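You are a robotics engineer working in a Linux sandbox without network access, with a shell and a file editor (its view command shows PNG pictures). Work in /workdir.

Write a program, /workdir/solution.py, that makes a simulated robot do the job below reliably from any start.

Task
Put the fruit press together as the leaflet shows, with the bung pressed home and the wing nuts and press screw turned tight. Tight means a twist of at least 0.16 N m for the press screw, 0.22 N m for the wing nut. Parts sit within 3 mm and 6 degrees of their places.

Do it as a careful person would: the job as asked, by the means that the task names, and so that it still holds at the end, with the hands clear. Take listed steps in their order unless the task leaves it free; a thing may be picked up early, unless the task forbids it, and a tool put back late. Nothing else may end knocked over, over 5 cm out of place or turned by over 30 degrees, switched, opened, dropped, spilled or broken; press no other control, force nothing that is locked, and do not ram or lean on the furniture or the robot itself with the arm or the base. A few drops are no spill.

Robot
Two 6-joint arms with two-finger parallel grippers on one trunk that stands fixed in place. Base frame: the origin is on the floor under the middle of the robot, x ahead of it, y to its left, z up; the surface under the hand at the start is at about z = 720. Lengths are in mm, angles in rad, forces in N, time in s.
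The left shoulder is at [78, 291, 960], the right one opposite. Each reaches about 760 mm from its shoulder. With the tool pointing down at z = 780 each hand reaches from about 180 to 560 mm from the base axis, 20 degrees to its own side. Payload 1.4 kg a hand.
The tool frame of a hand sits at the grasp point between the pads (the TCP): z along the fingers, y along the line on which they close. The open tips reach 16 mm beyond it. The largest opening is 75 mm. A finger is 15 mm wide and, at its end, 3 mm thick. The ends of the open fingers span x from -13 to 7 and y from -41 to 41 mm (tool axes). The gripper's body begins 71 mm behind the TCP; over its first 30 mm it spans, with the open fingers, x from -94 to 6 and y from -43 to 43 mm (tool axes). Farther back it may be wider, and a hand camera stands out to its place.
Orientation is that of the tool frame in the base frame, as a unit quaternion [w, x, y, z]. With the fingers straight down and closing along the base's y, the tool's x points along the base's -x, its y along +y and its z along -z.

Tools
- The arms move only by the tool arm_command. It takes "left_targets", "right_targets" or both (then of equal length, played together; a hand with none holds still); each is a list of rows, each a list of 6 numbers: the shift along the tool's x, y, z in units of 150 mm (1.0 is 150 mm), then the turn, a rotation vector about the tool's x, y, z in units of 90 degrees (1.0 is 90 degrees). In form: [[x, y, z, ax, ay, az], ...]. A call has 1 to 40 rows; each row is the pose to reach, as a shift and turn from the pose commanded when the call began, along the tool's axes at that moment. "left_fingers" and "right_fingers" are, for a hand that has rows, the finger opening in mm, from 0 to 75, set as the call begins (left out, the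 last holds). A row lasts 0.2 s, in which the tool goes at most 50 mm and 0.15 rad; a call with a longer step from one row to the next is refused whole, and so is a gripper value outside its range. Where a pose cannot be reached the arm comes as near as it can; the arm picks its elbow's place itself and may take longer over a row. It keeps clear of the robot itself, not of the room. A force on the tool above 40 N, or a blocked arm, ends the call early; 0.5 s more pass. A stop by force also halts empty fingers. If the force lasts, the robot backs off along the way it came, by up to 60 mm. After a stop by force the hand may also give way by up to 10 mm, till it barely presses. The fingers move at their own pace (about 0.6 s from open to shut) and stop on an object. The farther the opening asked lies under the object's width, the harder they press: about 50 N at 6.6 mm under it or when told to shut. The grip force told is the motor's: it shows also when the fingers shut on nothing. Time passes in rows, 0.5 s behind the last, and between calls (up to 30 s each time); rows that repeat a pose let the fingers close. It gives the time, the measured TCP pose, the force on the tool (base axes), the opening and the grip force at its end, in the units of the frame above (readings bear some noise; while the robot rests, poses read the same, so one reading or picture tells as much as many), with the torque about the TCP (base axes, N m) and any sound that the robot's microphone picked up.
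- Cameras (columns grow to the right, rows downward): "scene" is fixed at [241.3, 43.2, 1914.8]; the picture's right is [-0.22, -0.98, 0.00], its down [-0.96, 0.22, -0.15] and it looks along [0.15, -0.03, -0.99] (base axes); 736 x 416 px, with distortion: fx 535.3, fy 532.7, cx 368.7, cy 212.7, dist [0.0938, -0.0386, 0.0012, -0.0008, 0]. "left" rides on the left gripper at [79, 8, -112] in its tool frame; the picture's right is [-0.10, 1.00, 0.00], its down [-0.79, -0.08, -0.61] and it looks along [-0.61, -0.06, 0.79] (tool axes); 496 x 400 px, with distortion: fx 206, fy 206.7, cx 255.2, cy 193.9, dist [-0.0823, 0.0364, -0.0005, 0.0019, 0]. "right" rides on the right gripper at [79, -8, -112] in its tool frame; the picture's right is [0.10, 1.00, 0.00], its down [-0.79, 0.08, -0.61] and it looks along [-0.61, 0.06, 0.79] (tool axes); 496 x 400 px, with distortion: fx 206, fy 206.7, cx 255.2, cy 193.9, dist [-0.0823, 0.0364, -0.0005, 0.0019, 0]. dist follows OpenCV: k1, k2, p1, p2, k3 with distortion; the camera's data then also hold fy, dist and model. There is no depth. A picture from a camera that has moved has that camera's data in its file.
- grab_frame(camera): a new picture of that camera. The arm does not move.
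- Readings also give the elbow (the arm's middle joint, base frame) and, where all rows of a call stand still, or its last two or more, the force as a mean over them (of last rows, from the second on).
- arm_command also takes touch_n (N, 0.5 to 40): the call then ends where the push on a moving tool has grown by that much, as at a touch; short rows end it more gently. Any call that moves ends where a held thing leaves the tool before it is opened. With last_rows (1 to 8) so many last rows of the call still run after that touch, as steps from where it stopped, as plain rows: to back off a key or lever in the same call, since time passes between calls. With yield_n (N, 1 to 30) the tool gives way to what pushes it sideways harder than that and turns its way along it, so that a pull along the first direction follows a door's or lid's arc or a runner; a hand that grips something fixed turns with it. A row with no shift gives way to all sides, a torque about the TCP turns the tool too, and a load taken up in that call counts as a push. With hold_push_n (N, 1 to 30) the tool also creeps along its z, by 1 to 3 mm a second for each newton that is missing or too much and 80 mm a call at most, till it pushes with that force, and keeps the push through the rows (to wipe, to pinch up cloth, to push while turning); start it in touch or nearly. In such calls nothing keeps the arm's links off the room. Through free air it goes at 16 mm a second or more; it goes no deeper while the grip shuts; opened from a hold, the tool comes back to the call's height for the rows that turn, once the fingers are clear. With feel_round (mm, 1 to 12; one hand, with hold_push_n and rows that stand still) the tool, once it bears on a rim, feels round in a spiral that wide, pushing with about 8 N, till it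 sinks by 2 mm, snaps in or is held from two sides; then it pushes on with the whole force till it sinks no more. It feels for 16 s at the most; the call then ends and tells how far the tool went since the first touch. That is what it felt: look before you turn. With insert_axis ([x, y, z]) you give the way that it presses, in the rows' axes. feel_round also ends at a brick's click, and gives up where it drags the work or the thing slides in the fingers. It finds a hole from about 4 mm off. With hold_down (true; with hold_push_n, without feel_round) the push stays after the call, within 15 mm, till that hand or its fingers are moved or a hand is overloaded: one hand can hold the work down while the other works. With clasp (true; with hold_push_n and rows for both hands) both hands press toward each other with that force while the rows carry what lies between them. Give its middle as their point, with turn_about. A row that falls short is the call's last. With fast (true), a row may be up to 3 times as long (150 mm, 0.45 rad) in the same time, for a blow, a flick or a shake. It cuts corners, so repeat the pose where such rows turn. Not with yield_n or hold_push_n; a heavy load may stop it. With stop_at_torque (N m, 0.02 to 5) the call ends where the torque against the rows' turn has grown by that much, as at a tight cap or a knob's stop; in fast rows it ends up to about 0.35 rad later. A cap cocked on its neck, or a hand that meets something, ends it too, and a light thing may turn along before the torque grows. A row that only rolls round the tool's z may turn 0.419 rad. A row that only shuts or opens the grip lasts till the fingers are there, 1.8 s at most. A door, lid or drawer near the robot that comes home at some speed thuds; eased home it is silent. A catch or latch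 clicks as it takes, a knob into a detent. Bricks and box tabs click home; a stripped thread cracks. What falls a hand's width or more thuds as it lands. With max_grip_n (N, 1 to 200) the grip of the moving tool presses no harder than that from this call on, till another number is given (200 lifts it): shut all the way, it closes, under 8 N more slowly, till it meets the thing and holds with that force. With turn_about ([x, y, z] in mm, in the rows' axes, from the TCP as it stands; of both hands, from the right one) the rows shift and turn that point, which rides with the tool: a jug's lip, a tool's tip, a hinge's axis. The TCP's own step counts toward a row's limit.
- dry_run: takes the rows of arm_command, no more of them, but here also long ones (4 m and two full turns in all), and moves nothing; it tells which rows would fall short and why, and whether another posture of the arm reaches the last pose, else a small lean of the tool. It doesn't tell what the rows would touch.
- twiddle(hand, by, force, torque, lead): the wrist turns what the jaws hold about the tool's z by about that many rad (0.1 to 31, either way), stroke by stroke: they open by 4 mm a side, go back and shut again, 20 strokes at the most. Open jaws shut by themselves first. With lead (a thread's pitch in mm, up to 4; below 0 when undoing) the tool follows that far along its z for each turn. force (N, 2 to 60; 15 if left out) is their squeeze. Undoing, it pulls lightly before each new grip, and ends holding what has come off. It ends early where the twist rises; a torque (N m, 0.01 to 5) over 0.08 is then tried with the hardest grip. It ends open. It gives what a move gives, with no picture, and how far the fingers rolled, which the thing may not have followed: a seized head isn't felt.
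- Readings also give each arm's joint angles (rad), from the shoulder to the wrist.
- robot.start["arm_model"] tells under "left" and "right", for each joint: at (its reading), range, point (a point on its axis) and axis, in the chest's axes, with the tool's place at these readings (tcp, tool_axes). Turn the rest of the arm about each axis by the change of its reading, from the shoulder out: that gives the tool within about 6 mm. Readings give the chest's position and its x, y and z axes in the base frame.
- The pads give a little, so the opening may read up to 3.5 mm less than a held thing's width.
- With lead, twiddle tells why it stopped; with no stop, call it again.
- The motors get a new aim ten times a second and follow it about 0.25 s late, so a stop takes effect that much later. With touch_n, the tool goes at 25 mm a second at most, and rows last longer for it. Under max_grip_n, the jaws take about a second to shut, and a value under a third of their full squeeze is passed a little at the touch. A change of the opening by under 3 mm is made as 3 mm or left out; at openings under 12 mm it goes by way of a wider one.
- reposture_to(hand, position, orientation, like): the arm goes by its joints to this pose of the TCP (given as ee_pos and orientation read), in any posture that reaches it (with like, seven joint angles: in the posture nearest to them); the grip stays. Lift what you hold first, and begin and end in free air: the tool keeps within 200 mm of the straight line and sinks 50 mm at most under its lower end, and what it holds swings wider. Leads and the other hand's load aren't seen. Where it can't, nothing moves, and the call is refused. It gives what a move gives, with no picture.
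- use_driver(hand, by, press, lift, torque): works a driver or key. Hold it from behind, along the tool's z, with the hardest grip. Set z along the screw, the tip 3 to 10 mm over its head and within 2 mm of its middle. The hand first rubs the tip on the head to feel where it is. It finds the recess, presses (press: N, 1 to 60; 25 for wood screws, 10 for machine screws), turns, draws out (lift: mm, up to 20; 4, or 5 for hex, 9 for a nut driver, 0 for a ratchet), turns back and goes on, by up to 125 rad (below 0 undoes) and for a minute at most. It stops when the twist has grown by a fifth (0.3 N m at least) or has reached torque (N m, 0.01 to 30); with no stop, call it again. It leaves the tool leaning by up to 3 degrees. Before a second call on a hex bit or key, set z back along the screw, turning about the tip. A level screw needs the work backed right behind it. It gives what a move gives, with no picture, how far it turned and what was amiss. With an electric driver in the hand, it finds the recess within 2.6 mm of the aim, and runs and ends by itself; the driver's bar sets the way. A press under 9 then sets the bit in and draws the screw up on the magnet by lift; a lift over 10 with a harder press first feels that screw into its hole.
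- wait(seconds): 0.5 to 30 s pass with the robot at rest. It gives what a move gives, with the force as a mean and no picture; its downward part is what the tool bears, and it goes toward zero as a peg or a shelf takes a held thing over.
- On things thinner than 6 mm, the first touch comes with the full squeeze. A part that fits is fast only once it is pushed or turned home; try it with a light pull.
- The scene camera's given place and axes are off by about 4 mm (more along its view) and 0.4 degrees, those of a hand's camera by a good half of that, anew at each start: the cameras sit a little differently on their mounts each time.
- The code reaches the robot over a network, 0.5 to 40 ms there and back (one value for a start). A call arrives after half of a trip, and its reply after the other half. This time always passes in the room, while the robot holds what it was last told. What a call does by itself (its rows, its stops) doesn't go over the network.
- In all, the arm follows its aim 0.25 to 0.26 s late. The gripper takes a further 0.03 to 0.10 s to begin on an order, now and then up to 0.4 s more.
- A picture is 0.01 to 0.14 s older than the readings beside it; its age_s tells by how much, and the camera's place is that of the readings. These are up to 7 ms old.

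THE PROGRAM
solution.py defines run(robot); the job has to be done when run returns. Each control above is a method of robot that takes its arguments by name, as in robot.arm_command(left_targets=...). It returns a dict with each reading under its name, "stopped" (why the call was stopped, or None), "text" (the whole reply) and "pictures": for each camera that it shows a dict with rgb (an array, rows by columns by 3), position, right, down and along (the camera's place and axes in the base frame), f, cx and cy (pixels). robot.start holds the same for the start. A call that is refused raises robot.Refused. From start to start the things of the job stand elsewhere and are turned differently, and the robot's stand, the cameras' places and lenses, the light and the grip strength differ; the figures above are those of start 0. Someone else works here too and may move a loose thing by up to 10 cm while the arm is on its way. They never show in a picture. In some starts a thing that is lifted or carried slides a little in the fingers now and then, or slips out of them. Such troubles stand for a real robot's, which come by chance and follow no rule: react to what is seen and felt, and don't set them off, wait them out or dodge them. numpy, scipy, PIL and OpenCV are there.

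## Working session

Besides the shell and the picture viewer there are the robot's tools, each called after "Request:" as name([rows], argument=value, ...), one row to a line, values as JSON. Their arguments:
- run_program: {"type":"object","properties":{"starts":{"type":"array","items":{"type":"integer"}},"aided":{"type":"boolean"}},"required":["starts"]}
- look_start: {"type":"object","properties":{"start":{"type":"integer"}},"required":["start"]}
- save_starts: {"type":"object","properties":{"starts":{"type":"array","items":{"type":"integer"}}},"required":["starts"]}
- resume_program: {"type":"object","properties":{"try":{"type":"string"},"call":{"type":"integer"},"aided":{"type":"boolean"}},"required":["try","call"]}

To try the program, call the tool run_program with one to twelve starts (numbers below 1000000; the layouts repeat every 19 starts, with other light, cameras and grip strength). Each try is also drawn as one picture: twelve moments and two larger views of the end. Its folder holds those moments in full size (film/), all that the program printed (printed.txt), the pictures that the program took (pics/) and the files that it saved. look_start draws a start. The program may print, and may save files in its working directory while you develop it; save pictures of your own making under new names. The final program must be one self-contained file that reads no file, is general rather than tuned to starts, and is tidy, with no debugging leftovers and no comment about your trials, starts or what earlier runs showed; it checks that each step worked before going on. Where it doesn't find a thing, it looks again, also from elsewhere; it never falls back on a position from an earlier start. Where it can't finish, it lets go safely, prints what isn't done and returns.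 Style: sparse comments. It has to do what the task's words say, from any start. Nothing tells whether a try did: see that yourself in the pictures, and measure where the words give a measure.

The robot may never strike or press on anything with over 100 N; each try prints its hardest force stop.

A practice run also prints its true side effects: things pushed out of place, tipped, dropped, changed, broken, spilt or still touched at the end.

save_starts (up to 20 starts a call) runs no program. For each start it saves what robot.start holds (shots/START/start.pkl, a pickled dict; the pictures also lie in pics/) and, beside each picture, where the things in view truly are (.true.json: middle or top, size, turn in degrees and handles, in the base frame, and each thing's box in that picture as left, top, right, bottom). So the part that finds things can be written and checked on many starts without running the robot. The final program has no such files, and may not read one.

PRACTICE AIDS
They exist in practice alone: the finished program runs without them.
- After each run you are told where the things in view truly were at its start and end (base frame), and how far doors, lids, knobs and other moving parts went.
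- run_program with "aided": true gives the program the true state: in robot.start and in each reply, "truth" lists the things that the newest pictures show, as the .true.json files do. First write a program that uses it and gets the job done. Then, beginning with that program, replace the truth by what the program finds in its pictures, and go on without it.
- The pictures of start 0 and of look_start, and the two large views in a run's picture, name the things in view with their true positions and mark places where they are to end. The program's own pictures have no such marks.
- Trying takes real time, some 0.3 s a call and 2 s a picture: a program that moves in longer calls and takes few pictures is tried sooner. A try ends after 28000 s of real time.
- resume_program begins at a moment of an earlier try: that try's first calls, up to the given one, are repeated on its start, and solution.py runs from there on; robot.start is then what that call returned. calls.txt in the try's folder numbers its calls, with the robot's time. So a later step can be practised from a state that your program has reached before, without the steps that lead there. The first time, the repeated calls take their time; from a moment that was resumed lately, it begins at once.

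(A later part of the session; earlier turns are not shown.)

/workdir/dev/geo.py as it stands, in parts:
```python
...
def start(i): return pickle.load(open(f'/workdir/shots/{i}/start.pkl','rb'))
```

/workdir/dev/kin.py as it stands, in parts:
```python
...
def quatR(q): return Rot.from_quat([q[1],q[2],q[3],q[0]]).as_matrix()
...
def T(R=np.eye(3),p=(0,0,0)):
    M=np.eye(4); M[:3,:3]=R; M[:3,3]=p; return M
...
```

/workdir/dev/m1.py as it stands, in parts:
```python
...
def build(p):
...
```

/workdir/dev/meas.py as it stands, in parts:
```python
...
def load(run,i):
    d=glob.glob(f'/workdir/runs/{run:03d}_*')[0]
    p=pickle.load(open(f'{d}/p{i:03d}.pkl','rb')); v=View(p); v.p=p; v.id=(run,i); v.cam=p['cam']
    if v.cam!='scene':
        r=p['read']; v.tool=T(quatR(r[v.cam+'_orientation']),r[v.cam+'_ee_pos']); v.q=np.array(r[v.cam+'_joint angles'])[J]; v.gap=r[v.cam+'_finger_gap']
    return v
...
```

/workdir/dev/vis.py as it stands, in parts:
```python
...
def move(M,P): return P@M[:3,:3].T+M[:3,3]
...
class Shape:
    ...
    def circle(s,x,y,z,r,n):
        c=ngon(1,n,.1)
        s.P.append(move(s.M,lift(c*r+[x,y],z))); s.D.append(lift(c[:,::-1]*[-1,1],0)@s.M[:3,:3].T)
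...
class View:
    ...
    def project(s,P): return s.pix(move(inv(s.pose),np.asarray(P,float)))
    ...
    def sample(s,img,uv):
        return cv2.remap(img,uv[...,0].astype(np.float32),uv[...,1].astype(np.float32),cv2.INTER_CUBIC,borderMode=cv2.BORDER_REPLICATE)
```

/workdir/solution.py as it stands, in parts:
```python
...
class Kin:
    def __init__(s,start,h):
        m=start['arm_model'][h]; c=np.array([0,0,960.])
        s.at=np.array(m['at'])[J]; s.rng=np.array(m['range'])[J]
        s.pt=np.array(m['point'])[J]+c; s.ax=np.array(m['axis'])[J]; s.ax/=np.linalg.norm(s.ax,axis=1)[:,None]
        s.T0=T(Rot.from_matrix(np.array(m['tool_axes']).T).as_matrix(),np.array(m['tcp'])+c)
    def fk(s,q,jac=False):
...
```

View /workdir/tmp/a.png

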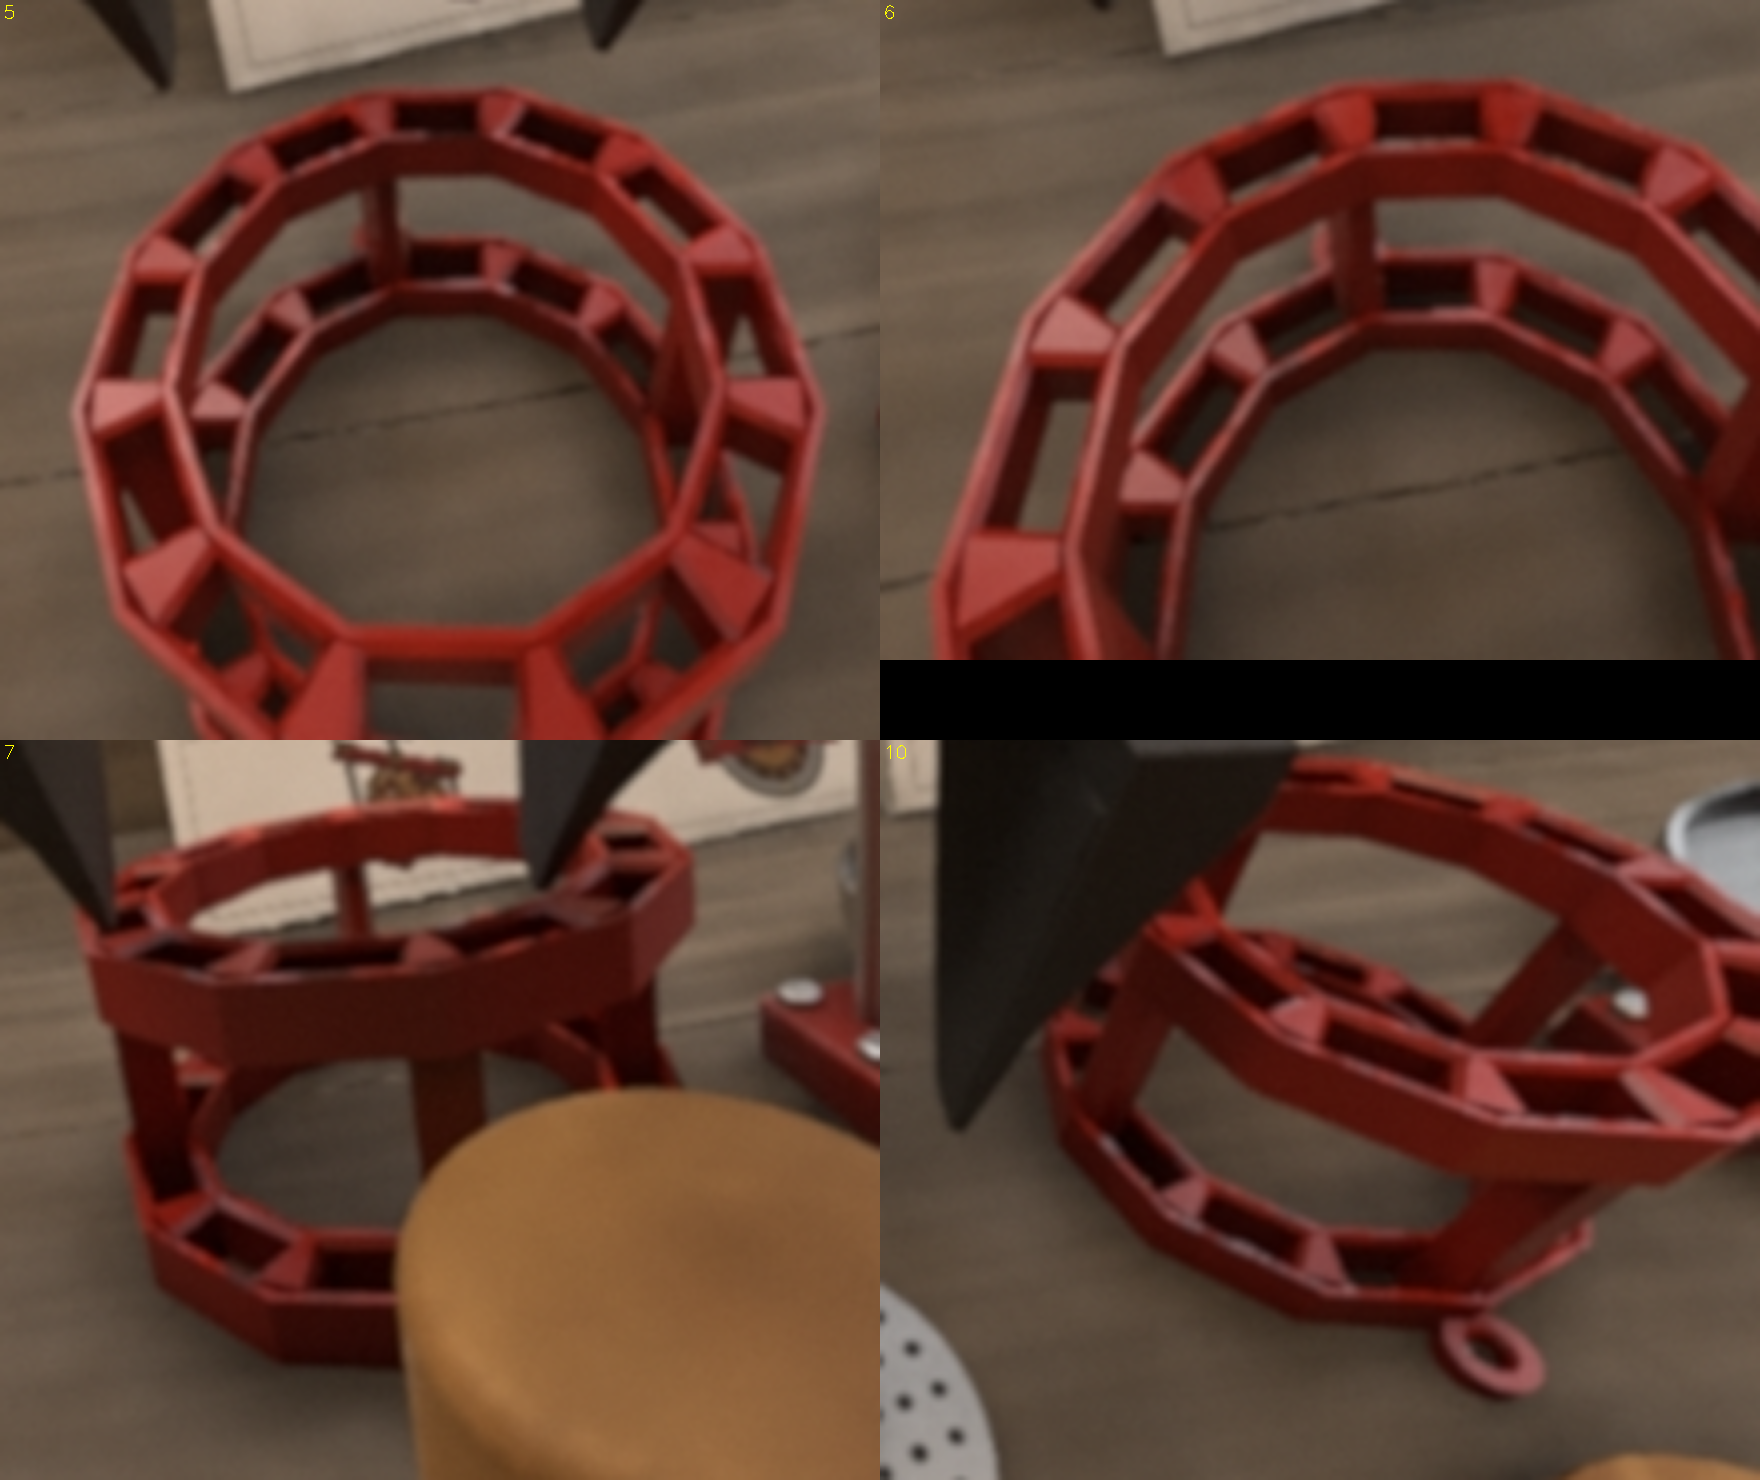

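```bash
cd /workdir/dev; cat > m3.py <<'E'
from meas import *
ims=[]
for i,plane in ((2,'xz'),(4,'yz'),(6,'yz')):
    v=load(7,i); r=v.p['read']; L=T(quatR(r['left_orientation']),r['left_ee_pos'])
    s=2.6; a=np.arange(-150,110,1/s) if plane=='xz' else np.arange(-85,85,1/s); z=np.arange(-280,45,1/s)
    A,Z=np.meshgrid(a,z)
    P=np.stack([A,0*A,Z],-1) if plane=='xz' else np.stack([0*A,A,Z],-1)
    uv=v.project(move(L,P.reshape(-1,3))).reshape(*A.shape,2)
    im=(255*(v.sample(v.rgb.astype(np.float32),uv).clip(0,255)/255)**.6).astype(np.uint8)[:,:,::-1].copy()
    for g in range(-280,120,20):
        x=int((g-a[0])*s); y=int((g-z[0])*s)
        for h in range(-280,50,20): cv2.circle(im,(x,int((h-z[0])*s)),1,(0,255,0) if g and h else (0,0,255),-1)
        if g%40==0: cv2.putText(im,str(g),(x-10,im.shape[0]-4),0,.4,(0,255,255),1); cv2.putText(im,str(g),(0,y+4),0,.4,(0,255,255),1)
    ims.append(im)
cv2.imwrite('/workdir/tmp/a.png',np.hstack(ims))
E
python3 m3.py
```

```text
(no output)
```

View /workdir/tmp/a.png

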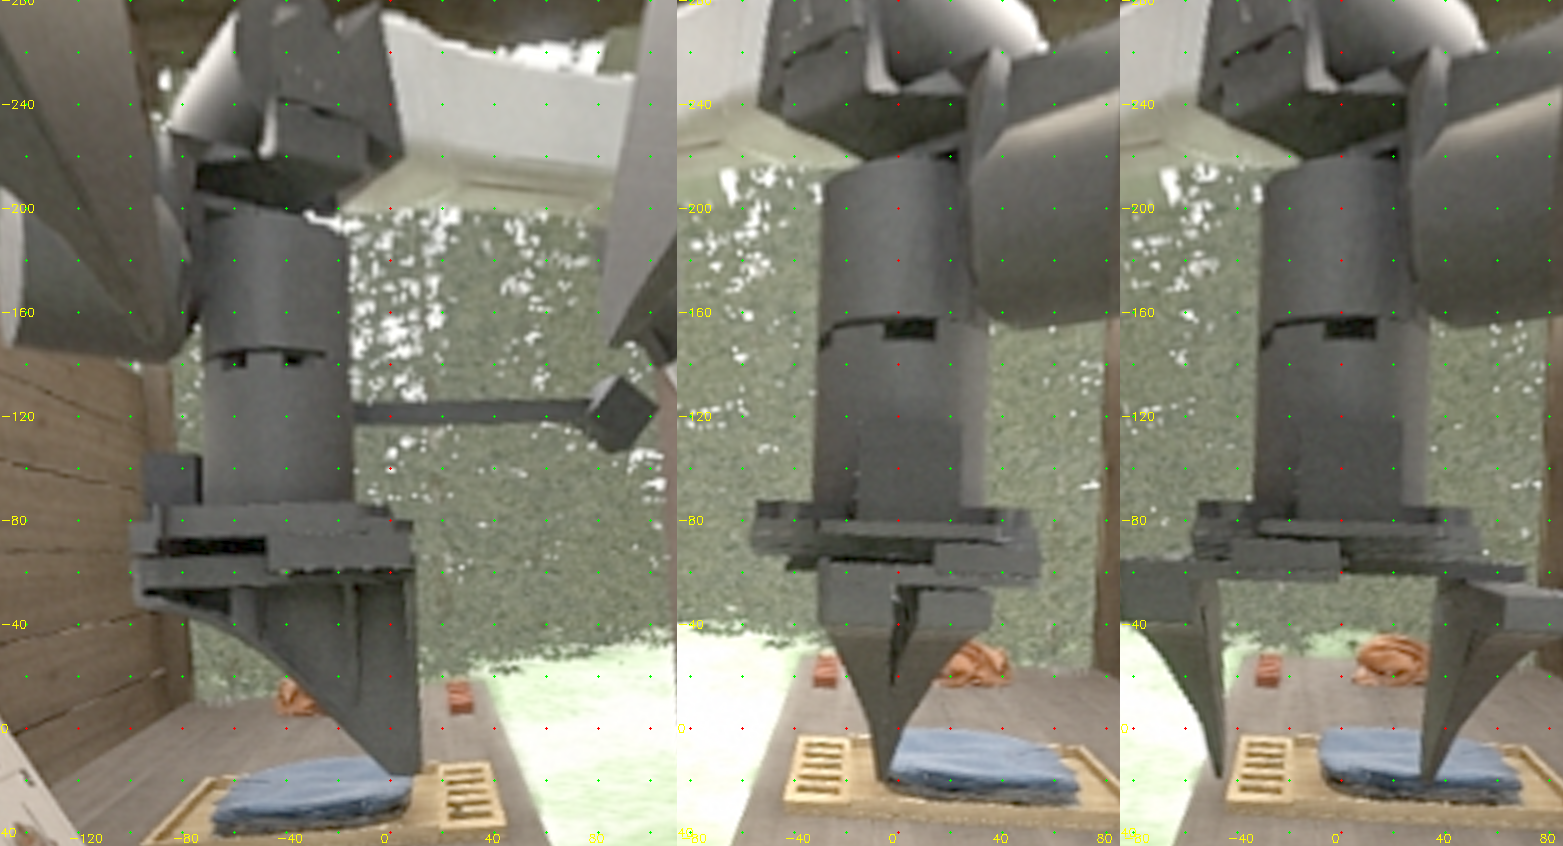

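```bash
cd /workdir
mkdir -p src exp; cat > src/a_geometry.py <<'E'
"""Assembles the fruit press: bung, strainer, cage, staves, ram, beam, wing nuts, press screw."""
import itertools

import cv2
import numpy as np
from scipy.spatial import ConvexHull
from scipy.spatial.transform import Rotation

TABLE = 720.0
UP = np.array([0.0, 0.0, 1.0])


class Failed(Exception):
    """A step did not work."""


# ---------------------------------------------------------------- geometry

def turn(w):
    return Rotation.from_rotvec(w).as_matrix()


def angle_axis(R):
    return Rotation.from_matrix(R).as_rotvec()


def rx(deg):
    return turn([np.radians(deg), 0, 0])


def ry(deg):
    return turn([0, np.radians(deg), 0])


def rz(deg):
    return turn([0, 0, np.radians(deg)])


def pose(R=np.eye(3), p=(0, 0, 0)):
    M = np.eye(4)
    M[:3, :3], M[:3, 3] = R, p
    return M


def shift(x=0.0, y=0.0, z=0.0):
    return pose(p=(x, y, z))


def on_table(x, y, yaw=0.0, z=0.0):
    return pose(rz(yaw), (x, y, TABLE + z))


def inv(M):
    return pose(M[:3, :3].T, -M[:3, :3].T @ M[:3, 3])


def carry(M, points):
    return np.asarray(points, float) @ M[:3, :3].T + M[:3, 3]


def nudge(d):
    return pose(turn(d[3:]), d[:3])


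def offset(M):
    return np.r_[M[:3, 3], angle_axis(M[:3, :3])]


def between(A, B, t):
    """The pose at the fraction t of the way from A to B."""
    return A @ nudge(t * offset(inv(A) @ B))


def unit(v):
    return v / np.maximum(np.linalg.norm(v, axis=-1, keepdims=True), 1e-12)


def heading(v):
    return np.degrees(np.arctan2(v[1], v[0]))


def wrap(deg, period=360.0):
    return (deg + period / 2) % period - period / 2


def slant(M):
    return np.degrees(np.arccos(np.clip(M[2, 2], -1, 1)))


def pointing(yaw, tilt):
    """Fingers down, then leaned by tilt towards the heading yaw; they close level."""
    return rz(yaw) @ ry(-tilt) @ np.diag([-1.0, 1.0, -1.0])


def ngon(r, n, start=0.0):
    a = start + np.arange(n) * 2 * np.pi / n
    return r * np.c_[np.cos(a), np.sin(a)]


def rect(w, h, x=0.0, y=0.0):
    return np.array([[-w, -h], [w, -h], [w, h], [-w, h]]) / 2 + [x, y]


def at_height(xy, z):
    return np.c_[xy, np.full(len(xy), float(z))]


def skew(v):
    return np.cross(np.eye(3), np.asarray(v)[..., None, :])

E
cat > src/b_kinematics.py <<'E'

# ---------------------------------------------------------------- kinematics

JOINTS = [0, 1, 3, 4, 5, 6]


class Chain:
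    """The arm's joints as the controller knows them."""

    def __init__(self, start, side):
        model = start["arm_model"][side]
        chest = np.round(start["chest position"], -1)
        self.zero = np.array(model["at"])[JOINTS]
        self.limits = np.array(model["range"])[JOINTS]
        self.points = np.array(model["point"])[JOINTS] + chest
        self.axes = unit(np.array(model["axis"])[JOINTS])
        R = Rotation.from_matrix(np.array(model["tool_axes"]).T).as_matrix()
        self.tool = pose(R, np.array(model["tcp"]) + chest)
        self.shoulder = self.points[0, :2]
        self.cross = skew(self.axes)
        self.cross2 = self.cross @ self.cross

    def frames(self, q):
        """Tool pose, joint points and joint axes, for any stack of joint readings."""
        d = (np.asarray(q) - self.zero)[..., None, None]
        steps = np.eye(3) + np.sin(d) * self.cross + (1 - np.cos(d)) * self.cross2
        R, p = np.broadcast_to(np.eye(3), steps.shape[:-3] + (3, 3)), 0.0
        points, axes = [], []
        for j in range(6):
            points.append(R @ self.points[j] + p)
            axes.append(R @ self.axes[j])
            R = R @ steps[..., j, :, :]
            p = points[-1] - R @ self.points[j]
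        M = np.zeros(R.shape[:-2] + (4, 4))
        M[..., :3, :3], M[..., :3, 3], M[..., 3, 3] = R, p, 1
        return M @ self.tool, np.stack(points, -2), np.stack(axes, -2)

    def fk(self, q):
        return self.frames(q)[0]

    def jacobian(self, q, point=None):
        M, points, axes = self.frames(q)
        point = M[..., :3, 3] if point is None else point
        lever = np.cross(axes, point[..., None, :] - points)
        return np.swapaxes(np.concatenate([lever, axes], -1), -1, -2)

    def ik(self, goals, seed=None):
        """Joint angles for a stack of tool poses, and how far each stays off (mm)."""
        goals = np.asarray(goals)
        q = np.array(np.broadcast_to(self.guess(goals) if seed is None else seed, goals.shape[:-2] + (6,)))
        weight = np.array([1, 1, 1, 200, 200, 200.0])
        for _ in range(40):
            M = self.fk(q)
            spin = angle_axis((goals[..., :3, :3] @ np.swapaxes(M[..., :3, :3], -1, -2)).reshape(-1, 3, 3))
            error = np.concatenate([goals[..., :3, 3] - M[..., :3, 3], spin.reshape(q.shape[:-1] + (3,))], -1) * weight
            if np.abs(error).max() < 0.01:
                break
            J = self.jacobian(q) * weight[:, None]
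            Jt = np.swapaxes(J, -1, -2)
            step = np.linalg.solve(Jt @ J + 30 * np.eye(6), Jt @ error[..., None])[..., 0]
            q += step / np.maximum(1, np.abs(step).max(-1, keepdims=True) / 0.4)
            q[..., 2] = np.maximum(q[..., 2], 0.2)
        return q, np.linalg.norm(error, axis=-1)

    def guess(self, goals):
        wrist = goals[..., :3, 3] - 200 * goals[..., :3, 2]
        swing = np.arctan2(wrist[..., 1] - self.shoulder[1], wrist[..., 0] - self.shoulder[0])
        q = np.tile([0, 0.5, 1.5, 0.6, np.pi / 2, 0], goals.shape[:-2] + (1,))
        q[..., 0] = swing * self.axes[0, 2]
        return q

    def margin(self, q):
        """Least angle left to a joint's end; a nearly straight elbow counts as one."""
        room = np.minimum(q - self.limits[:, 0], self.limits[:, 1] - q)
        return np.minimum(room.min(-1), q[..., 2] - 0.42)

    def loads(self, q):
        """The weight's torque on each joint, N m."""
        M, points, axes = self.frames(q)
        masses = ((1, 1.3, (points[..., 1, :] + points[..., 2, :]) / 2),
                  (2, 0.9, (points[..., 2, :] + points[..., 3, :]) / 2),
                  (3, 0.45, points[..., 4, :] + 20 * axes[..., 4, :]),
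                  (4, 0.35, (M @ [-44, 0, -165, 1])[..., :3]),
                  (5, 0.6, (M @ [-40, 0, -95, 1])[..., :3]))
        torque = 0.0
        for last, kg, centre in masses:
            lever = np.cross(axes, centre[..., None, :] - points)[..., 2]
            torque = torque - 9.81e-3 * kg * lever * (np.arange(6) <= last)
        return torque

E
cat > exp/simple.py <<'E'
import pickle
DEAD_UP=np.radians([.37,1.05,.7,.95,.6,.65]); DEAD_DN=np.radians([.37,1.3,1.15,.8,.75,.7])
def read_pose(r,h):
    w,x,y,z=r[h+'_orientation']; return pose(Rotation.from_quat([x,y,z,w]).as_matrix(),r[h+'_ee_pos'])
class B:
    def __init__(s,robot):
        s.r=robot; s.last=robot.start; s.n=0
        s.k={h:Chain(robot.start,h) for h in ('left','right')}
        s.c={h:s.q(h) for h in s.k}
    def q(s,h): return np.array(s.last[h+'_joint angles'])[JOINTS]
    def send(s,h,qs,**k):
        for i in range(0,len(qs),40):
            C=inv(s.k[h].fk(s.c[h]))
            rows=[list(offset(C@G)/([150]*3+[np.pi/2]*3)) for G in s.k[h].fk(np.array(qs[i:i+40]))]
            s.last=s.r.arm_command(**{h+'_targets':rows},**k); s.c[h]=np.array(qs[i:i+40][-1])
            short=[v for a,v in s.last.items() if 'reach' in a]
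            if short or s.last['stopped']: print('STOP',h,short,s.last['stopped']); s.c[h]=s.q(h); return
    def jgo(s,h,q,hold=2,**k):
        a=s.c[h]; t=np.linspace(0,1,21)[:,None]; M=s.k[h].fk(a+(q-a)*t)
        L=max(np.linalg.norm(np.diff(M[:,:3,3],axis=0),axis=1).max()*20/35,max(np.linalg.norm(offset(inv(x)@y)[3:]) for x,y in zip(M,M[1:]))*20/.12)
        n=int(L)+1
        s.send(h,[a+(q-a)*(i+1)/n for i in range(n)]+[q]*hold,**k)
    def go(s,h,p,R,**k):
        q,e=s.k[h].ik(pose(R,p))
        if e>.5 or s.k[h].margin(q)<.03: print('UNREACH',h,p); return False
        s.jgo(h,q,**k); return True
    def pic(s,c):
        g=s.r.grab_frame(camera=c); r=g['pictures'][c]
        r['read']={a:v for a,v in s.last.items() if a!='pictures'}; r['cam']=c; r['cmd']=dict(s.c); r['truth']=g.get('truth')
        pickle.dump(r,open("p%03d.pkl"%s.n,'wb')); s.n+=1
        return r
E
cat > exp/data1.py <<'E'
def run(robot):
    b=B(robot); pickle.dump(robot.start,open('start.pkl','wb'))
    rng=np.random.default_rng(int(abs(robot.start['left_ee_pos'][1])*10))
    S={'left':1,'right':-1}
    def park(h): b.go(h,[230,S[h]*520,1010],pointing(S[h]*10,5))
    park('left'); park('right'); b.pic('scene')
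    for h,g in S.items():
        for p,y,t in (([340,g*400,1000],0,0),([480,g*350,1020],0,25),([480,g*150,1020],-g*20,28),([340,g*150,1000],0,0),([340,g*20,980],-g*30,5)):
            if b.go(h,p,pointing(y,t),**{h+'_fingers':75}): b.pic(h)
        k=b.k[h]; n=0
        while n<9:
            y=-g*25+rng.uniform(-95,95); t=rng.uniform(-10,50); R=pointing(y,t)@rx(rng.uniform(-20,20))
            cam=R@[79,0,-112]; look=R@unit(np.array([-.33,0,.95]))
            tgt=np.array([rng.uniform(470,540),rng.uniform(-150,120),790]); p=tgt-look*rng.uniform(230,380)-cam
            q,e=k.ik(pose(R,p))
            if e>.5 or k.margin(q)<.1: continue
            M=k.fk(b.c[h]+(q-b.c[h])*np.linspace(0,1,15)[:,None])
            low=min((M@[*x,1])[:,2].min() for x in ((0,0,16),(0,40,16),(0,-40,16),(100,0,-120),(-94,50,-48),(-94,-50,-48)))
            if low<940 or p[0]<280: continue
            b.jgo(h,q,**{h+'_fingers':(75,40,20,0)[n%4]},hold=3); b.pic(h); n+=1
        b.go(h,[400,g*200,1020],pointing(0,20)); park(h)
E
cat src/a_geometry.py src/b_kinematics.py exp/simple.py exp/data1.py > solution.py
python3 - <<'E'
import pickle,time
exec(open('/workdir/solution.py').read())
s=pickle.load(open('/workdir/shots/0/start.pkl','rb'))
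for h in ('left','right'):
    k=Chain(s,h); print(k.fk(k.zero)[:3,3], s[h+'_ee_pos'])
    G=np.array([pose(pointing(y,30),[500,0,850]) for y in range(-120,121,30)])
    t=time.time(); q,e=k.ik(G); print(time.time()-t); print(np.c_[q,e,k.margin(q)].round(2)); print(k.loads(q[4]))
E
```

```text
[ 294.7  161.1 1023.1] [294.9, 161.0, 1023.1]
0.009244441986083984
[[ 5.100e-01  1.140e+00  6.000e-01  1.380e+00  1.050e+00 -1.570e+00
   1.088e+01  1.600e-01]
 [ 5.300e-01  9.600e-01  9.400e-01  9.600e-01  1.120e+00 -9.800e-01
   0.000e+00  5.200e-01]
 [ 5.600e-01  8.200e-01  1.220e+00  6.300e-01  1.330e+00 -4.300e-01
   0.000e+00  8.000e-01]
 [ 6.100e-01  7.900e-01  1.290e+00  5.400e-01  1.610e+00  7.000e-02
   0.000e+00  8.700e-01]
 [ 6.500e-01  8.500e-01  1.170e+00  7.000e-01  1.880e+00  5.800e-01
   0.000e+00  7.500e-01]
 [ 6.800e-01  1.040e+00  8.000e-01  1.100e+00  2.060e+00  1.150e+00
   0.000e+00  3.800e-01]
 [ 6.800e-01  1.350e+00  2.000e-01  1.670e+00  2.090e+00  1.750e+00
   2.581e+01 -2.200e-01]
 [ 6.600e-01  1.360e+00  2.000e-01  1.870e+00  1.980e+00  2.290e+00
   5.814e+01 -3.400e-01]
 [ 6.300e-01  1.380e+00  2.000e-01  1.990e+00  1.780e+00  2.770e+00
   7.859e+01 -7.100e-01]]
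[ 0.00000000e+00  1.10319223e+01  5.29825482e+00  8.16031120e-01
 -1.05444618e-01 -6.21662784e-05]
[ 268.3 -456.2 1019.7] [268.3, -456.2, 1019.7]
0.009031534194946289
[[ 6.300e-01  1.380e+00  2.000e-01  1.990e+00  1.780e+00  2.770e+00
   7.873e+01 -7.100e-01]
 [ 6.600e-01  1.360e+00  2.000e-01  1.870e+00  1.980e+00  2.290e+00
   5.830e+01 -3.400e-01]
 [ 6.800e-01  1.350e+00  2.000e-01  1.670e+00  2.090e+00  1.750e+00
   2.596e+01 -2.200e-01]
 [ 6.800e-01  1.040e+00  8.000e-01  1.100e+00  2.060e+00  1.150e+00
   0.000e+00  3.800e-01]
 [ 6.500e-01  8.500e-01  1.170e+00  7.000e-01  1.880e+00  5.800e-01
   0.000e+00  7.500e-01]
 [ 6.100e-01  7.900e-01  1.290e+00  5.400e-01  1.610e+00  7.000e-02
   0.000e+00  8.700e-01]
 [ 5.600e-01  8.200e-01  1.220e+00  6.300e-01  1.330e+00 -4.300e-01
   0.000e+00  8.000e-01]
 [ 5.300e-01  9.600e-01  9.400e-01  9.600e-01  1.120e+00 -9.800e-01
   0.000e+00  5.200e-01]
 [ 5.100e-01  1.140e+00  6.000e-01  1.380e+00  1.050e+00 -1.570e+00
   1.085e+01  1.600e-01]]
[ 0.00000000e+00  1.08707040e+01  5.13748745e+00  6.55275136e-01
 -1.05931250e-01  2.25740999e-04]
```

Request:
run_program(starts=[2,3,4,5,7,8,9,10,12,13], aided=true)

```text
start 2: the program ran to its end; ended at 92 s after 63 calls; force stops 0; side effects: none; picture: runs/008_start2/film.png
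truly, at the start (base frame, mm): strainer disc middle [354.0, 331.0, 730.0], turned -166.0 degrees; basket cage middle [514.0, 386.0, 756.0], turned -174.0 degrees; stave middle [496.0, -132.0, 773.0], turned 0.0 degrees; stave middle [496.0, -174.0, 773.0], turned 0.0 degrees; stave middle [496.0, -216.0, 773.0], turned 0.0 degrees; stave middle [496.0, -258.0, 773.0], turned 0.0 degrees; stave middle [540.0, -132.0, 773.0], turned 0.0 degrees; stave middle [540.0, -174.0, 773.0], turned 0.0 degrees; stave middle [540.0, -216.0, 773.0], turned 0.0 degrees; stave middle [540.0, -258.0, 773.0], turned 0.0 degrees; stave middle [584.0, -132.0, 773.0], turned 0.0 degrees; stave middle [584.0, -174.0, 773.0], turned 0.0 degrees; stave middle [584.0, -216.0, 773.0], turned 0.0 degrees; stave middle [584.0, -258.0, 773.0], turned 0.0 degrees; press ram middle [403.0, 135.0, 764.0], turned 87.0 degrees; cross beam middle [283.0, 48.0, 733.0], turned -88.0 degrees
truly, at the end (base frame, mm): strainer disc middle [354.0, 331.0, 730.0], turned -166.0 degrees; basket cage middle [514.0, 386.0, 756.0], turned -174.0 degrees; stave middle [496.0, -132.0, 773.0], turned 0.0 degrees; stave middle [496.0, -174.0, 773.0], turned 0.0 degrees; stave middle [496.0, -216.0, 773.0], turned 0.0 degrees; stave middle [496.0, -258.0, 773.0], turned 0.0 degrees; stave middle [540.0, -132.0, 773.0], turned 0.0 degrees; stave middle [540.0, -174.0, 773.0], turned 0.0 degrees; stave middle [540.0, -216.0, 773.0], turned 0.0 degrees; stave middle [540.0, -258.0, 773.0], turned 0.0 degrees; stave middle [584.0, -132.0, 773.0], turned 0.0 degrees; stave middle [584.0, -174.0, 773.0], turned 0.0 degrees; stave middle [584.0, -216.0, 773.0], turned 0.0 degrees; stave middle [584.0, -258.0, 773.0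], turned 0.0 degrees; press ram middle [403.0, 135.0, 764.0], turned 87.0 degrees; cross beam middle [283.0, 48.0, 733.0], turned -88.0 degrees

start 3: the program ran to its end; ended at 89 s after 63 calls; force stops 0; side effects: none; picture: runs/008_start3/film.png
truly, at the start (base frame, mm): strainer disc middle [330.0, 464.0, 730.0], turned 4.0 degrees; basket cage middle [523.0, 385.0, 756.0], turned -17.0 degrees; stave middle [496.0, -82.0, 773.0], turned 0.0 degrees; stave middle [496.0, -124.0, 773.0], turned 0.0 degrees; stave middle [496.0, -166.0, 773.0], turned 0.0 degrees; stave middle [496.0, -208.0, 773.0], turned 0.0 degrees; stave middle [540.0, -82.0, 773.0], turned 0.0 degrees; stave middle [540.0, -124.0, 773.0], turned 0.0 degrees; stave middle [540.0, -166.0, 773.0], turned 0.0 degrees; stave middle [540.0, -208.0, 773.0], turned 0.0 degrees; stave middle [584.0, -82.0, 773.0], turned 0.0 degrees; stave middle [584.0, -124.0, 773.0], turned 0.0 degrees; stave middle [584.0, -166.0, 773.0], turned 0.0 degrees; stave middle [584.0, -208.0, 773.0], turned 0.0 degrees; press ram middle [356.0, 288.0, 764.0], turned -97.0 degrees; cross beam middle [311.0, 62.0, 733.0], turned 83.0 degrees
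truly, at the end (base frame, mm): strainer disc middle [330.0, 464.0, 730.0], turned 4.0 degrees; basket cage middle [523.0, 385.0, 756.0], turned -17.0 degrees; stave middle [496.0, -82.0, 773.0], turned 0.0 degrees; stave middle [496.0, -124.0, 773.0], turned 0.0 degrees; stave middle [496.0, -166.0, 773.0], turned 0.0 degrees; stave middle [496.0, -208.0, 773.0], turned 0.0 degrees; stave middle [540.0, -82.0, 773.0], turned 0.0 degrees; stave middle [540.0, -124.0, 773.0], turned 0.0 degrees; stave middle [540.0, -166.0, 773.0], turned 0.0 degrees; stave middle [540.0, -208.0, 773.0], turned 0.0 degrees; stave middle [584.0, -82.0, 773.0], turned 0.0 degrees; stave middle [584.0, -124.0, 773.0], turned 0.0 degrees; stave middle [584.0, -166.0, 773.0], turned 0.0 degrees; stave middle [584.0, -208.0, 773.0], turned 0.0 degrees; press ram middle [356.0, 288.0, 764.0], turned -97.0 degrees; cross beam middle [311.0, 62.0, 733.0], turned 83.0 degrees

start 4: the program ran to its end; ended at 86 s after 63 calls; force stops 0; side effects: none; picture: runs/008_start4/film.png
truly, at the start (base frame, mm): strainer disc middle [349.0, 371.0, 730.0], turned -91.0 degrees; basket cage middle [533.0, 215.0, 756.0], turned 143.0 degrees; stave middle [496.0, -182.0, 773.0], turned 0.0 degrees; stave middle [496.0, -224.0, 773.0], turned 0.0 degrees; stave middle [496.0, -266.0, 773.0], turned 0.0 degrees; stave middle [496.0, -308.0, 773.0], turned 0.0 degrees; stave middle [540.0, -182.0, 773.0], turned 0.0 degrees; stave middle [540.0, -224.0, 773.0], turned 0.0 degrees; stave middle [540.0, -266.0, 773.0], turned 0.0 degrees; stave middle [540.0, -308.0, 773.0], turned 0.0 degrees; stave middle [584.0, -182.0, 773.0], turned 0.0 degrees; stave middle [584.0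, -224.0, 773.0], turned 0.0 degrees; stave middle [584.0, -266.0, 773.0], turned 0.0 degrees; stave middle [584.0, -308.0, 773.0], turned 0.0 degrees; press ram middle [346.0, 218.0, 764.0], turned -96.0 degrees; cross beam middle [343.0, 1.0, 733.0], turned -74.0 degrees
truly, at the end (base frame, mm): strainer disc middle [349.0, 371.0, 730.0], turned -91.0 degrees; basket cage middle [533.0, 215.0, 756.0], turned 143.0 degrees; stave middle [496.0, -182.0, 773.0], turned 0.0 degrees; stave middle [496.0, -224.0, 773.0], turned 0.0 degrees; stave middle [496.0, -266.0, 773.0], turned 0.0 degrees; stave middle [496.0, -308.0, 773.0], turned 0.0 degrees; stave middle [540.0, -182.0, 773.0], turned 0.0 degrees; stave middle [540.0, -224.0, 773.0], turned 0.0 degrees; stave middle [540.0, -266.0, 773.0], turned 0.0 degrees; stave middle [540.0, -308.0, 773.0], turned 0.0 degrees; stave middle [584.0, -182.0, 773.0], turned 0.0 degrees; stave middle [584.0, -224.0, 773.0], turned 0.0 degrees; stave middle [584.0, -266.0, 773.0], turned 0.0 degrees; stave middle [584.0, -308.0, 773.0], turned 0.0 degrees; press ram middle [346.0, 218.0, 764.0], turned -96.0 degrees; cross beam middle [343.0, 1.0, 733.0], turned -74.0 degrees

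start 5: the program ran to its end; ended at 87 s after 63 calls; force stops 0; side effects: none; picture: runs/008_start5/film.png
truly, at the start (base frame, mm): strainer disc middle [430.0, 418.0, 730.0], turned -109.0 degrees; basket cage middle [547.0, 212.0, 756.0], turned -69.0 degrees; stave middle [496.0, -182.0, 773.0], turned 0.0 degrees; stave middle [496.0, -224.0, 773.0], turned 0.0 degrees; stave middle [496.0, -266.0, 773.0], turned 0.0 degrees; stave middle [496.0, -308.0, 773.0], turned 0.0 degrees; stave middle [540.0, -182.0, 773.0], turned 0.0 degrees; stave middle [540.0, -224.0, 773.0], turned 0.0 degrees; stave middle [540.0, -266.0, 773.0], turned 0.0 degrees; stave middle [540.0, -308.0, 773.0], turned 0.0 degrees; stave middle [584.0, -182.0, 773.0], turned 0.0 degrees; stave middle [584.0, -224.0, 773.0], turned 0.0 degrees; stave middle [584.0, -266.0, 773.0], turned 0.0 degrees; stave middle [584.0, -308.0, 773.0], turned 0.0 degrees; press ram middle [373.0, 242.0, 764.0], turned 11.0 degrees; cross beam middle [382.0, 51.0, 733.0], turned -112.0 degrees
truly, at the end (base frame, mm): strainer disc middle [430.0, 418.0, 730.0], turned -109.0 degrees; basket cage middle [547.0, 212.0, 756.0], turned -69.0 degrees; stave middle [496.0, -182.0, 773.0], turned 0.0 degrees; stave middle [496.0, -224.0, 773.0], turned 0.0 degrees; stave middle [496.0, -266.0, 773.0], turned 0.0 degrees; stave middle [496.0, -308.0, 773.0], turned 0.0 degrees; stave middle [540.0, -182.0, 773.0], turned 0.0 degrees; stave middle [540.0, -224.0, 773.0], turned 0.0 degrees; stave middle [540.0, -266.0, 773.0], turned 0.0 degrees; stave middle [540.0, -308.0, 773.0], turned 0.0 degrees; stave middle [584.0, -182.0, 773.0], turned 0.0 degrees; stave middle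 [584.0, -224.0, 773.0], turned 0.0 degrees; stave middle [584.0, -266.0, 773.0], turned 0.0 degrees; stave middle [584.0, -308.0, 773.0], turned 0.0 degrees; press ram middle [373.0, 242.0, 764.0], turned 11.0 degrees; cross beam middle [382.0, 51.0, 733.0], turned -112.0 degrees

start 7: the program ran to its end; ended at 92 s after 63 calls; force stops 0; side effects: none; picture: runs/008_start7/film.png
truly, at the start (base frame, mm): strainer disc middle [360.0, 425.0, 730.0], turned 169.0 degrees; basket cage middle [525.0, 307.0, 756.0], turned 66.0 degrees; stave middle [496.0, -132.0, 773.0], turned 0.0 degrees; stave middle [496.0, -174.0, 773.0], turned 0.0 degrees; stave middle [496.0, -216.0, 773.0], turned 0.0 degrees; stave middle [496.0, -258.0, 773.0], turned 0.0 degrees; stave middle [540.0, -132.0, 773.0], turned 0.0 degrees; stave middle [540.0, -174.0, 773.0], turned 0.0 degrees; stave middle [540.0, -216.0, 773.0], turned 0.0 degrees; stave middle [540.0, -258.0, 773.0], turned 0.0 degrees; stave middle [584.0, -132.0, 773.0], turned 0.0 degrees; stave middle [584.0, -174.0, 773.0], turned 0.0 degrees; stave middle [584.0, -216.0, 773.0], turned 0.0 degrees; stave middle [584.0, -258.0, 773.0], turned 0.0 degrees; press ram middle [329.0, 251.0, 764.0], turned -89.0 degrees; cross beam middle [373.0, 54.0, 733.0], turned -68.0 degrees
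truly, at the end (base frame, mm): strainer disc middle [360.0, 425.0, 730.0], turned 169.0 degrees; basket cage middle [525.0, 307.0, 756.0], turned 66.0 degrees; stave middle [496.0, -132.0, 773.0], turned 0.0 degrees; stave middle [496.0, -174.0, 773.0], turned 0.0 degrees; stave middle [496.0, -216.0, 773.0], turned 0.0 degrees; stave middle [496.0, -258.0, 773.0], turned 0.0 degrees; stave middle [540.0, -132.0, 773.0], turned 0.0 degrees; stave middle [540.0, -174.0, 773.0], turned 0.0 degrees; stave middle [540.0, -216.0, 773.0], turned 0.0 degrees; stave middle [540.0, -258.0, 773.0], turned 0.0 degrees; stave middle [584.0, -132.0, 773.0], turned 0.0 degrees; stave middle [584.0, -174.0, 773.0], turned 0.0 degrees; stave middle [584.0, -216.0, 773.0], turned 0.0 degrees; stave middle [584.0, -258.0, 773.0], turned 0.0 degrees; press ram middle [329.0, 251.0, 764.0], turned -89.0 degrees; cross beam middle [373.0, 54.0, 733.0], turned -68.0 degrees

start 8: the program ran to its end; ended at 92 s after 63 calls; force stops 0; side effects: none; picture: runs/008_start8/film.png
truly, at the start (base frame, mm): strainer disc middle [352.0, 483.0, 730.0], turned 44.0 degrees; basket cage middle [506.0, 410.0, 756.0], turned -90.0 degrees; stave middle [496.0, -82.0, 773.0], turned 0.0 degrees; stave middle [496.0, -124.0, 773.0], turned 0.0 degrees; stave middle [496.0, -166.0, 773.0], turned 0.0 degrees; stave middle [496.0, -208.0, 773.0], turned 0.0 degrees; stave middle [540.0, -82.0, 773.0], turned 0.0 degrees; stave middle [540.0, -124.0, 773.0], turned 0.0 degrees; stave middle [540.0, -166.0, 773.0], turned 0.0 degrees; stave middle [540.0, -208.0, 773.0], turned 0.0 degrees; stave middle [584.0, -82.0, 773.0], turned 0.0 degrees; stave middle [584.0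, -124.0, 773.0], turned 0.0 degrees; stave middle [584.0, -166.0, 773.0], turned 0.0 degrees; stave middle [584.0, -208.0, 773.0], turned 0.0 degrees; press ram middle [350.0, 304.0, 764.0], turned 17.0 degrees; cross beam middle [337.0, 115.0, 733.0], turned -87.0 degrees
truly, at the end (base frame, mm): strainer disc middle [352.0, 483.0, 730.0], turned 44.0 degrees; basket cage middle [506.0, 410.0, 756.0], turned -90.0 degrees; stave middle [496.0, -82.0, 773.0], turned 0.0 degrees; stave middle [496.0, -124.0, 773.0], turned 0.0 degrees; stave middle [496.0, -166.0, 773.0], turned 0.0 degrees; stave middle [496.0, -208.0, 773.0], turned 0.0 degrees; stave middle [540.0, -82.0, 773.0], turned 0.0 degrees; stave middle [540.0, -124.0, 773.0], turned 0.0 degrees; stave middle [540.0, -166.0, 773.0], turned 0.0 degrees; stave middle [540.0, -208.0, 773.0], turned 0.0 degrees; stave middle [584.0, -82.0, 773.0], turned 0.0 degrees; stave middle [584.0, -124.0, 773.0], turned 0.0 degrees; stave middle [584.0, -166.0, 773.0], turned 0.0 degrees; stave middle [584.0, -208.0, 773.0], turned 0.0 degrees; press ram middle [350.0, 304.0, 764.0], turned 17.0 degrees; cross beam middle [337.0, 115.0, 733.0], turned -87.0 degrees

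start 9: the program ran to its end; ended at 96 s after 63 calls; force stops 0; side effects: none; picture: runs/008_start9/film.png
truly, at the start (base frame, mm): strainer disc middle [357.0, 316.0, 730.0], turned -2.0 degrees; basket cage middle [542.0, 191.0, 756.0], turned -117.0 degrees; stave middle [496.0, -232.0, 773.0], turned 0.0 degrees; stave middle [496.0, -274.0, 773.0], turned 0.0 degrees; stave middle [496.0, -316.0, 773.0], turned 0.0 degrees; stave middle [496.0, -358.0, 773.0], turned 0.0 degrees; stave middle [540.0, -232.0, 773.0], turned 0.0 degrees; stave middle [540.0, -274.0, 773.0], turned 0.0 degrees; stave middle [540.0, -316.0, 773.0], turned 0.0 degrees; stave middle [540.0, -358.0, 773.0], turned 0.0 degrees; stave middle [584.0, -232.0, 773.0], turned 0.0 degrees; stave middle [584.0, -274.0, 773.0], turned 0.0 degrees; stave middle [584.0, -316.0, 773.0], turned 0.0 degrees; stave middle [584.0, -358.0, 773.0], turned 0.0 degrees; press ram middle [355.0, 144.0, 764.0], turned 142.0 degrees; cross beam middle [354.0, -90.0, 733.0], turned -82.0 degrees
truly, at the end (base frame, mm): strainer disc middle [357.0, 316.0, 730.0], turned -2.0 degrees; basket cage middle [542.0, 191.0, 756.0], turned -117.0 degrees; stave middle [496.0, -232.0, 773.0], turned 0.0 degrees; stave middle [496.0, -274.0, 773.0], turned 0.0 degrees; stave middle [496.0, -316.0, 773.0], turned 0.0 degrees; stave middle [496.0, -358.0, 773.0], turned 0.0 degrees; stave middle [540.0, -232.0, 773.0], turned 0.0 degrees; stave middle [540.0, -274.0, 773.0], turned 0.0 degrees; stave middle [540.0, -316.0, 773.0], turned 0.0 degrees; stave middle [540.0, -358.0, 773.0], turned 0.0 degrees; stave middle [584.0, -232.0, 773.0], turned 0.0 degrees; stave middle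 [584.0, -274.0, 773.0], turned 0.0 degrees; stave middle [584.0, -316.0, 773.0], turned 0.0 degrees; stave middle [584.0, -358.0, 773.0], turned 0.0 degrees; press ram middle [355.0, 144.0, 764.0], turned 142.0 degrees; cross beam middle [354.0, -90.0, 733.0], turned -82.0 degrees

start 10: the program ran to its end; ended at 93 s after 63 calls; force stops 0; side effects: none; picture: runs/008_start10/film.png
truly, at the start (base frame, mm): strainer disc middle [389.0, 358.0, 730.0], turned 7.0 degrees; basket cage middle [565.0, 361.0, 756.0], turned 100.0 degrees; stave middle [496.0, -132.0, 773.0], turned 0.0 degrees; stave middle [496.0, -174.0, 773.0], turned 0.0 degrees; stave middle [496.0, -216.0, 773.0], turned 0.0 degrees; stave middle [496.0, -258.0, 773.0], turned 0.0 degrees; stave middle [540.0, -132.0, 773.0], turned 0.0 degrees; stave middle [540.0, -174.0, 773.0], turned 0.0 degrees; stave middle [540.0, -216.0, 773.0], turned 0.0 degrees; stave middle [540.0, -258.0, 773.0], turned 0.0 degrees; stave middle [584.0, -132.0, 773.0], turned 0.0 degrees; stave middle [584.0, -174.0, 773.0], turned 0.0 degrees; stave middle [584.0, -216.0, 773.0], turned 0.0 degrees; stave middle [584.0, -258.0, 773.0], turned 0.0 degrees; press ram middle [420.0, 169.0, 764.0], turned -62.0 degrees; cross beam middle [302.0, 154.0, 733.0], turned 81.0 degrees
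truly, at the end (base frame, mm): strainer disc middle [389.0, 358.0, 730.0], turned 7.0 degrees; basket cage middle [565.0, 361.0, 756.0], turned 100.0 degrees; stave middle [496.0, -132.0, 773.0], turned 0.0 degrees; stave middle [496.0, -174.0, 773.0], turned 0.0 degrees; stave middle [496.0, -216.0, 773.0], turned 0.0 degrees; stave middle [496.0, -258.0, 773.0], turned 0.0 degrees; stave middle [540.0, -132.0, 773.0], turned 0.0 degrees; stave middle [540.0, -174.0, 773.0], turned 0.0 degrees; stave middle [540.0, -216.0, 773.0], turned 0.0 degrees; stave middle [540.0, -258.0, 773.0], turned 0.0 degrees; stave middle [584.0, -132.0, 773.0], turned 0.0 degrees; stave middle [584.0, -174.0, 773.0], turned 0.0 degrees; stave middle [584.0, -216.0, 773.0], turned 0.0 degrees; stave middle [584.0, -258.0, 773.0], turned 0.0 degrees; press ram middle [420.0, 169.0, 764.0], turned -62.0 degrees; cross beam middle [302.0, 154.0, 733.0], turned 81.0 degrees

start 12: the program ran to its end; ended at 87 s after 63 calls; force stops 0; side effects: none; picture: runs/008_start12/film.png
truly, at the start (base frame, mm): strainer disc middle [381.0, 402.0, 730.0], turned -38.0 degrees; basket cage middle [547.0, 223.0, 756.0], turned -113.0 degrees; stave middle [496.0, -182.0, 773.0], turned 0.0 degrees; stave middle [496.0, -224.0, 773.0], turned 0.0 degrees; stave middle [496.0, -266.0, 773.0], turned 0.0 degrees; stave middle [496.0, -308.0, 773.0], turned 0.0 degrees; stave middle [540.0, -182.0, 773.0], turned 0.0 degrees; stave middle [540.0, -224.0, 773.0], turned 0.0 degrees; stave middle [540.0, -266.0, 773.0], turned 0.0 degrees; stave middle [540.0, -308.0, 773.0], turned 0.0 degrees; stave middle [584.0, -182.0, 773.0], turned 0.0 degrees; stave middle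 [584.0, -224.0, 773.0], turned 0.0 degrees; stave middle [584.0, -266.0, 773.0], turned 0.0 degrees; stave middle [584.0, -308.0, 773.0], turned 0.0 degrees; press ram middle [371.0, 226.0, 764.0], turned 84.0 degrees; cross beam middle [388.0, 15.0, 733.0], turned -83.0 degrees
truly, at the end (base frame, mm): strainer disc middle [381.0, 402.0, 730.0], turned -38.0 degrees; basket cage middle [547.0, 223.0, 756.0], turned -113.0 degrees; stave middle [496.0, -182.0, 773.0], turned 0.0 degrees; stave middle [496.0, -224.0, 773.0], turned 0.0 degrees; stave middle [496.0, -266.0, 773.0], turned 0.0 degrees; stave middle [496.0, -308.0, 773.0], turned 0.0 degrees; stave middle [540.0, -182.0, 773.0], turned 0.0 degrees; stave middle [540.0, -224.0, 773.0], turned 0.0 degrees; stave middle [540.0, -266.0, 773.0], turned 0.0 degrees; stave middle [540.0, -308.0, 773.0], turned 0.0 degrees; stave middle [584.0, -182.0, 773.0], turned 0.0 degrees; stave middle [584.0, -224.0, 773.0], turned 0.0 degrees; stave middle [584.0, -266.0, 773.0], turned 0.0 degrees; stave middle [584.0, -308.0, 773.0], turned 0.0 degrees; press ram middle [371.0, 226.0, 764.0], turned 84.0 degrees; cross beam middle [388.0, 15.0, 733.0], turned -83.0 degrees

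start 13: the program ran to its end; ended at 93 s after 63 calls; force stops 0; side effects: none; picture: runs/008_start13/film.png
truly, at the start (base frame, mm): strainer disc middle [314.0, 374.0, 730.0], turned 41.0 degrees; basket cage middle [517.0, 433.0, 756.0], turned 154.0 degrees; stave middle [496.0, -82.0, 773.0], turned 0.0 degrees; stave middle [496.0, -124.0, 773.0], turned 0.0 degrees; stave middle [496.0, -166.0, 773.0], turned 0.0 degrees; stave middle [496.0, -208.0, 773.0], turned 0.0 degrees; stave middle [540.0, -82.0, 773.0], turned 0.0 degrees; stave middle [540.0, -124.0, 773.0], turned 0.0 degrees; stave middle [540.0, -166.0, 773.0], turned 0.0 degrees; stave middle [540.0, -208.0, 773.0], turned 0.0 degrees; stave middle [584.0, -82.0, 773.0], turned 0.0 degrees; stave middle [584.0, -124.0, 773.0], turned 0.0 degrees; stave middle [584.0, -166.0, 773.0], turned 0.0 degrees; stave middle [584.0, -208.0, 773.0], turned 0.0 degrees; press ram middle [570.0, 225.0, 764.0], turned 26.0 degrees; cross beam middle [395.0, 77.0, 733.0], turned 94.0 degrees
truly, at the end (base frame, mm): strainer disc middle [314.0, 374.0, 730.0], turned 41.0 degrees; basket cage middle [517.0, 433.0, 756.0], turned 154.0 degrees; stave middle [496.0, -82.0, 773.0], turned 0.0 degrees; stave middle [496.0, -124.0, 773.0], turned 0.0 degrees; stave middle [496.0, -166.0, 773.0], turned 0.0 degrees; stave middle [496.0, -208.0, 773.0], turned 0.0 degrees; stave middle [540.0, -82.0, 773.0], turned 0.0 degrees; stave middle [540.0, -124.0, 773.0], turned 0.0 degrees; stave middle [540.0, -166.0, 773.0], turned 0.0 degrees; stave middle [540.0, -208.0, 773.0], turned 0.0 degrees; stave middle [584.0, -82.0, 773.0], turned 0.0 degrees; stave middle [584.0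, -124.0, 773.0], turned 0.0 degrees; stave middle [584.0, -166.0, 773.0], turned 0.0 degrees; stave middle [584.0, -208.0, 773.0], turned 0.0 degrees; press ram middle [570.0, 225.0, 764.0], turned 26.0 degrees; cross beam middle [395.0, 77.0, 733.0], turned 94.0 degrees
```

```bash
cd /workdir; ls runs; cat runs/0{08,09}*/printed.txt | head
```

```text
002_start1
003_start0
004_start0
005_start1
006_start1
007_start1
008_start10
008_start12
008_start13
008_start2
008_start3
008_start4
008_start5
008_start7
008_start8
008_start9cat: 'runs/009*/printed.txt': No such file or directory
```

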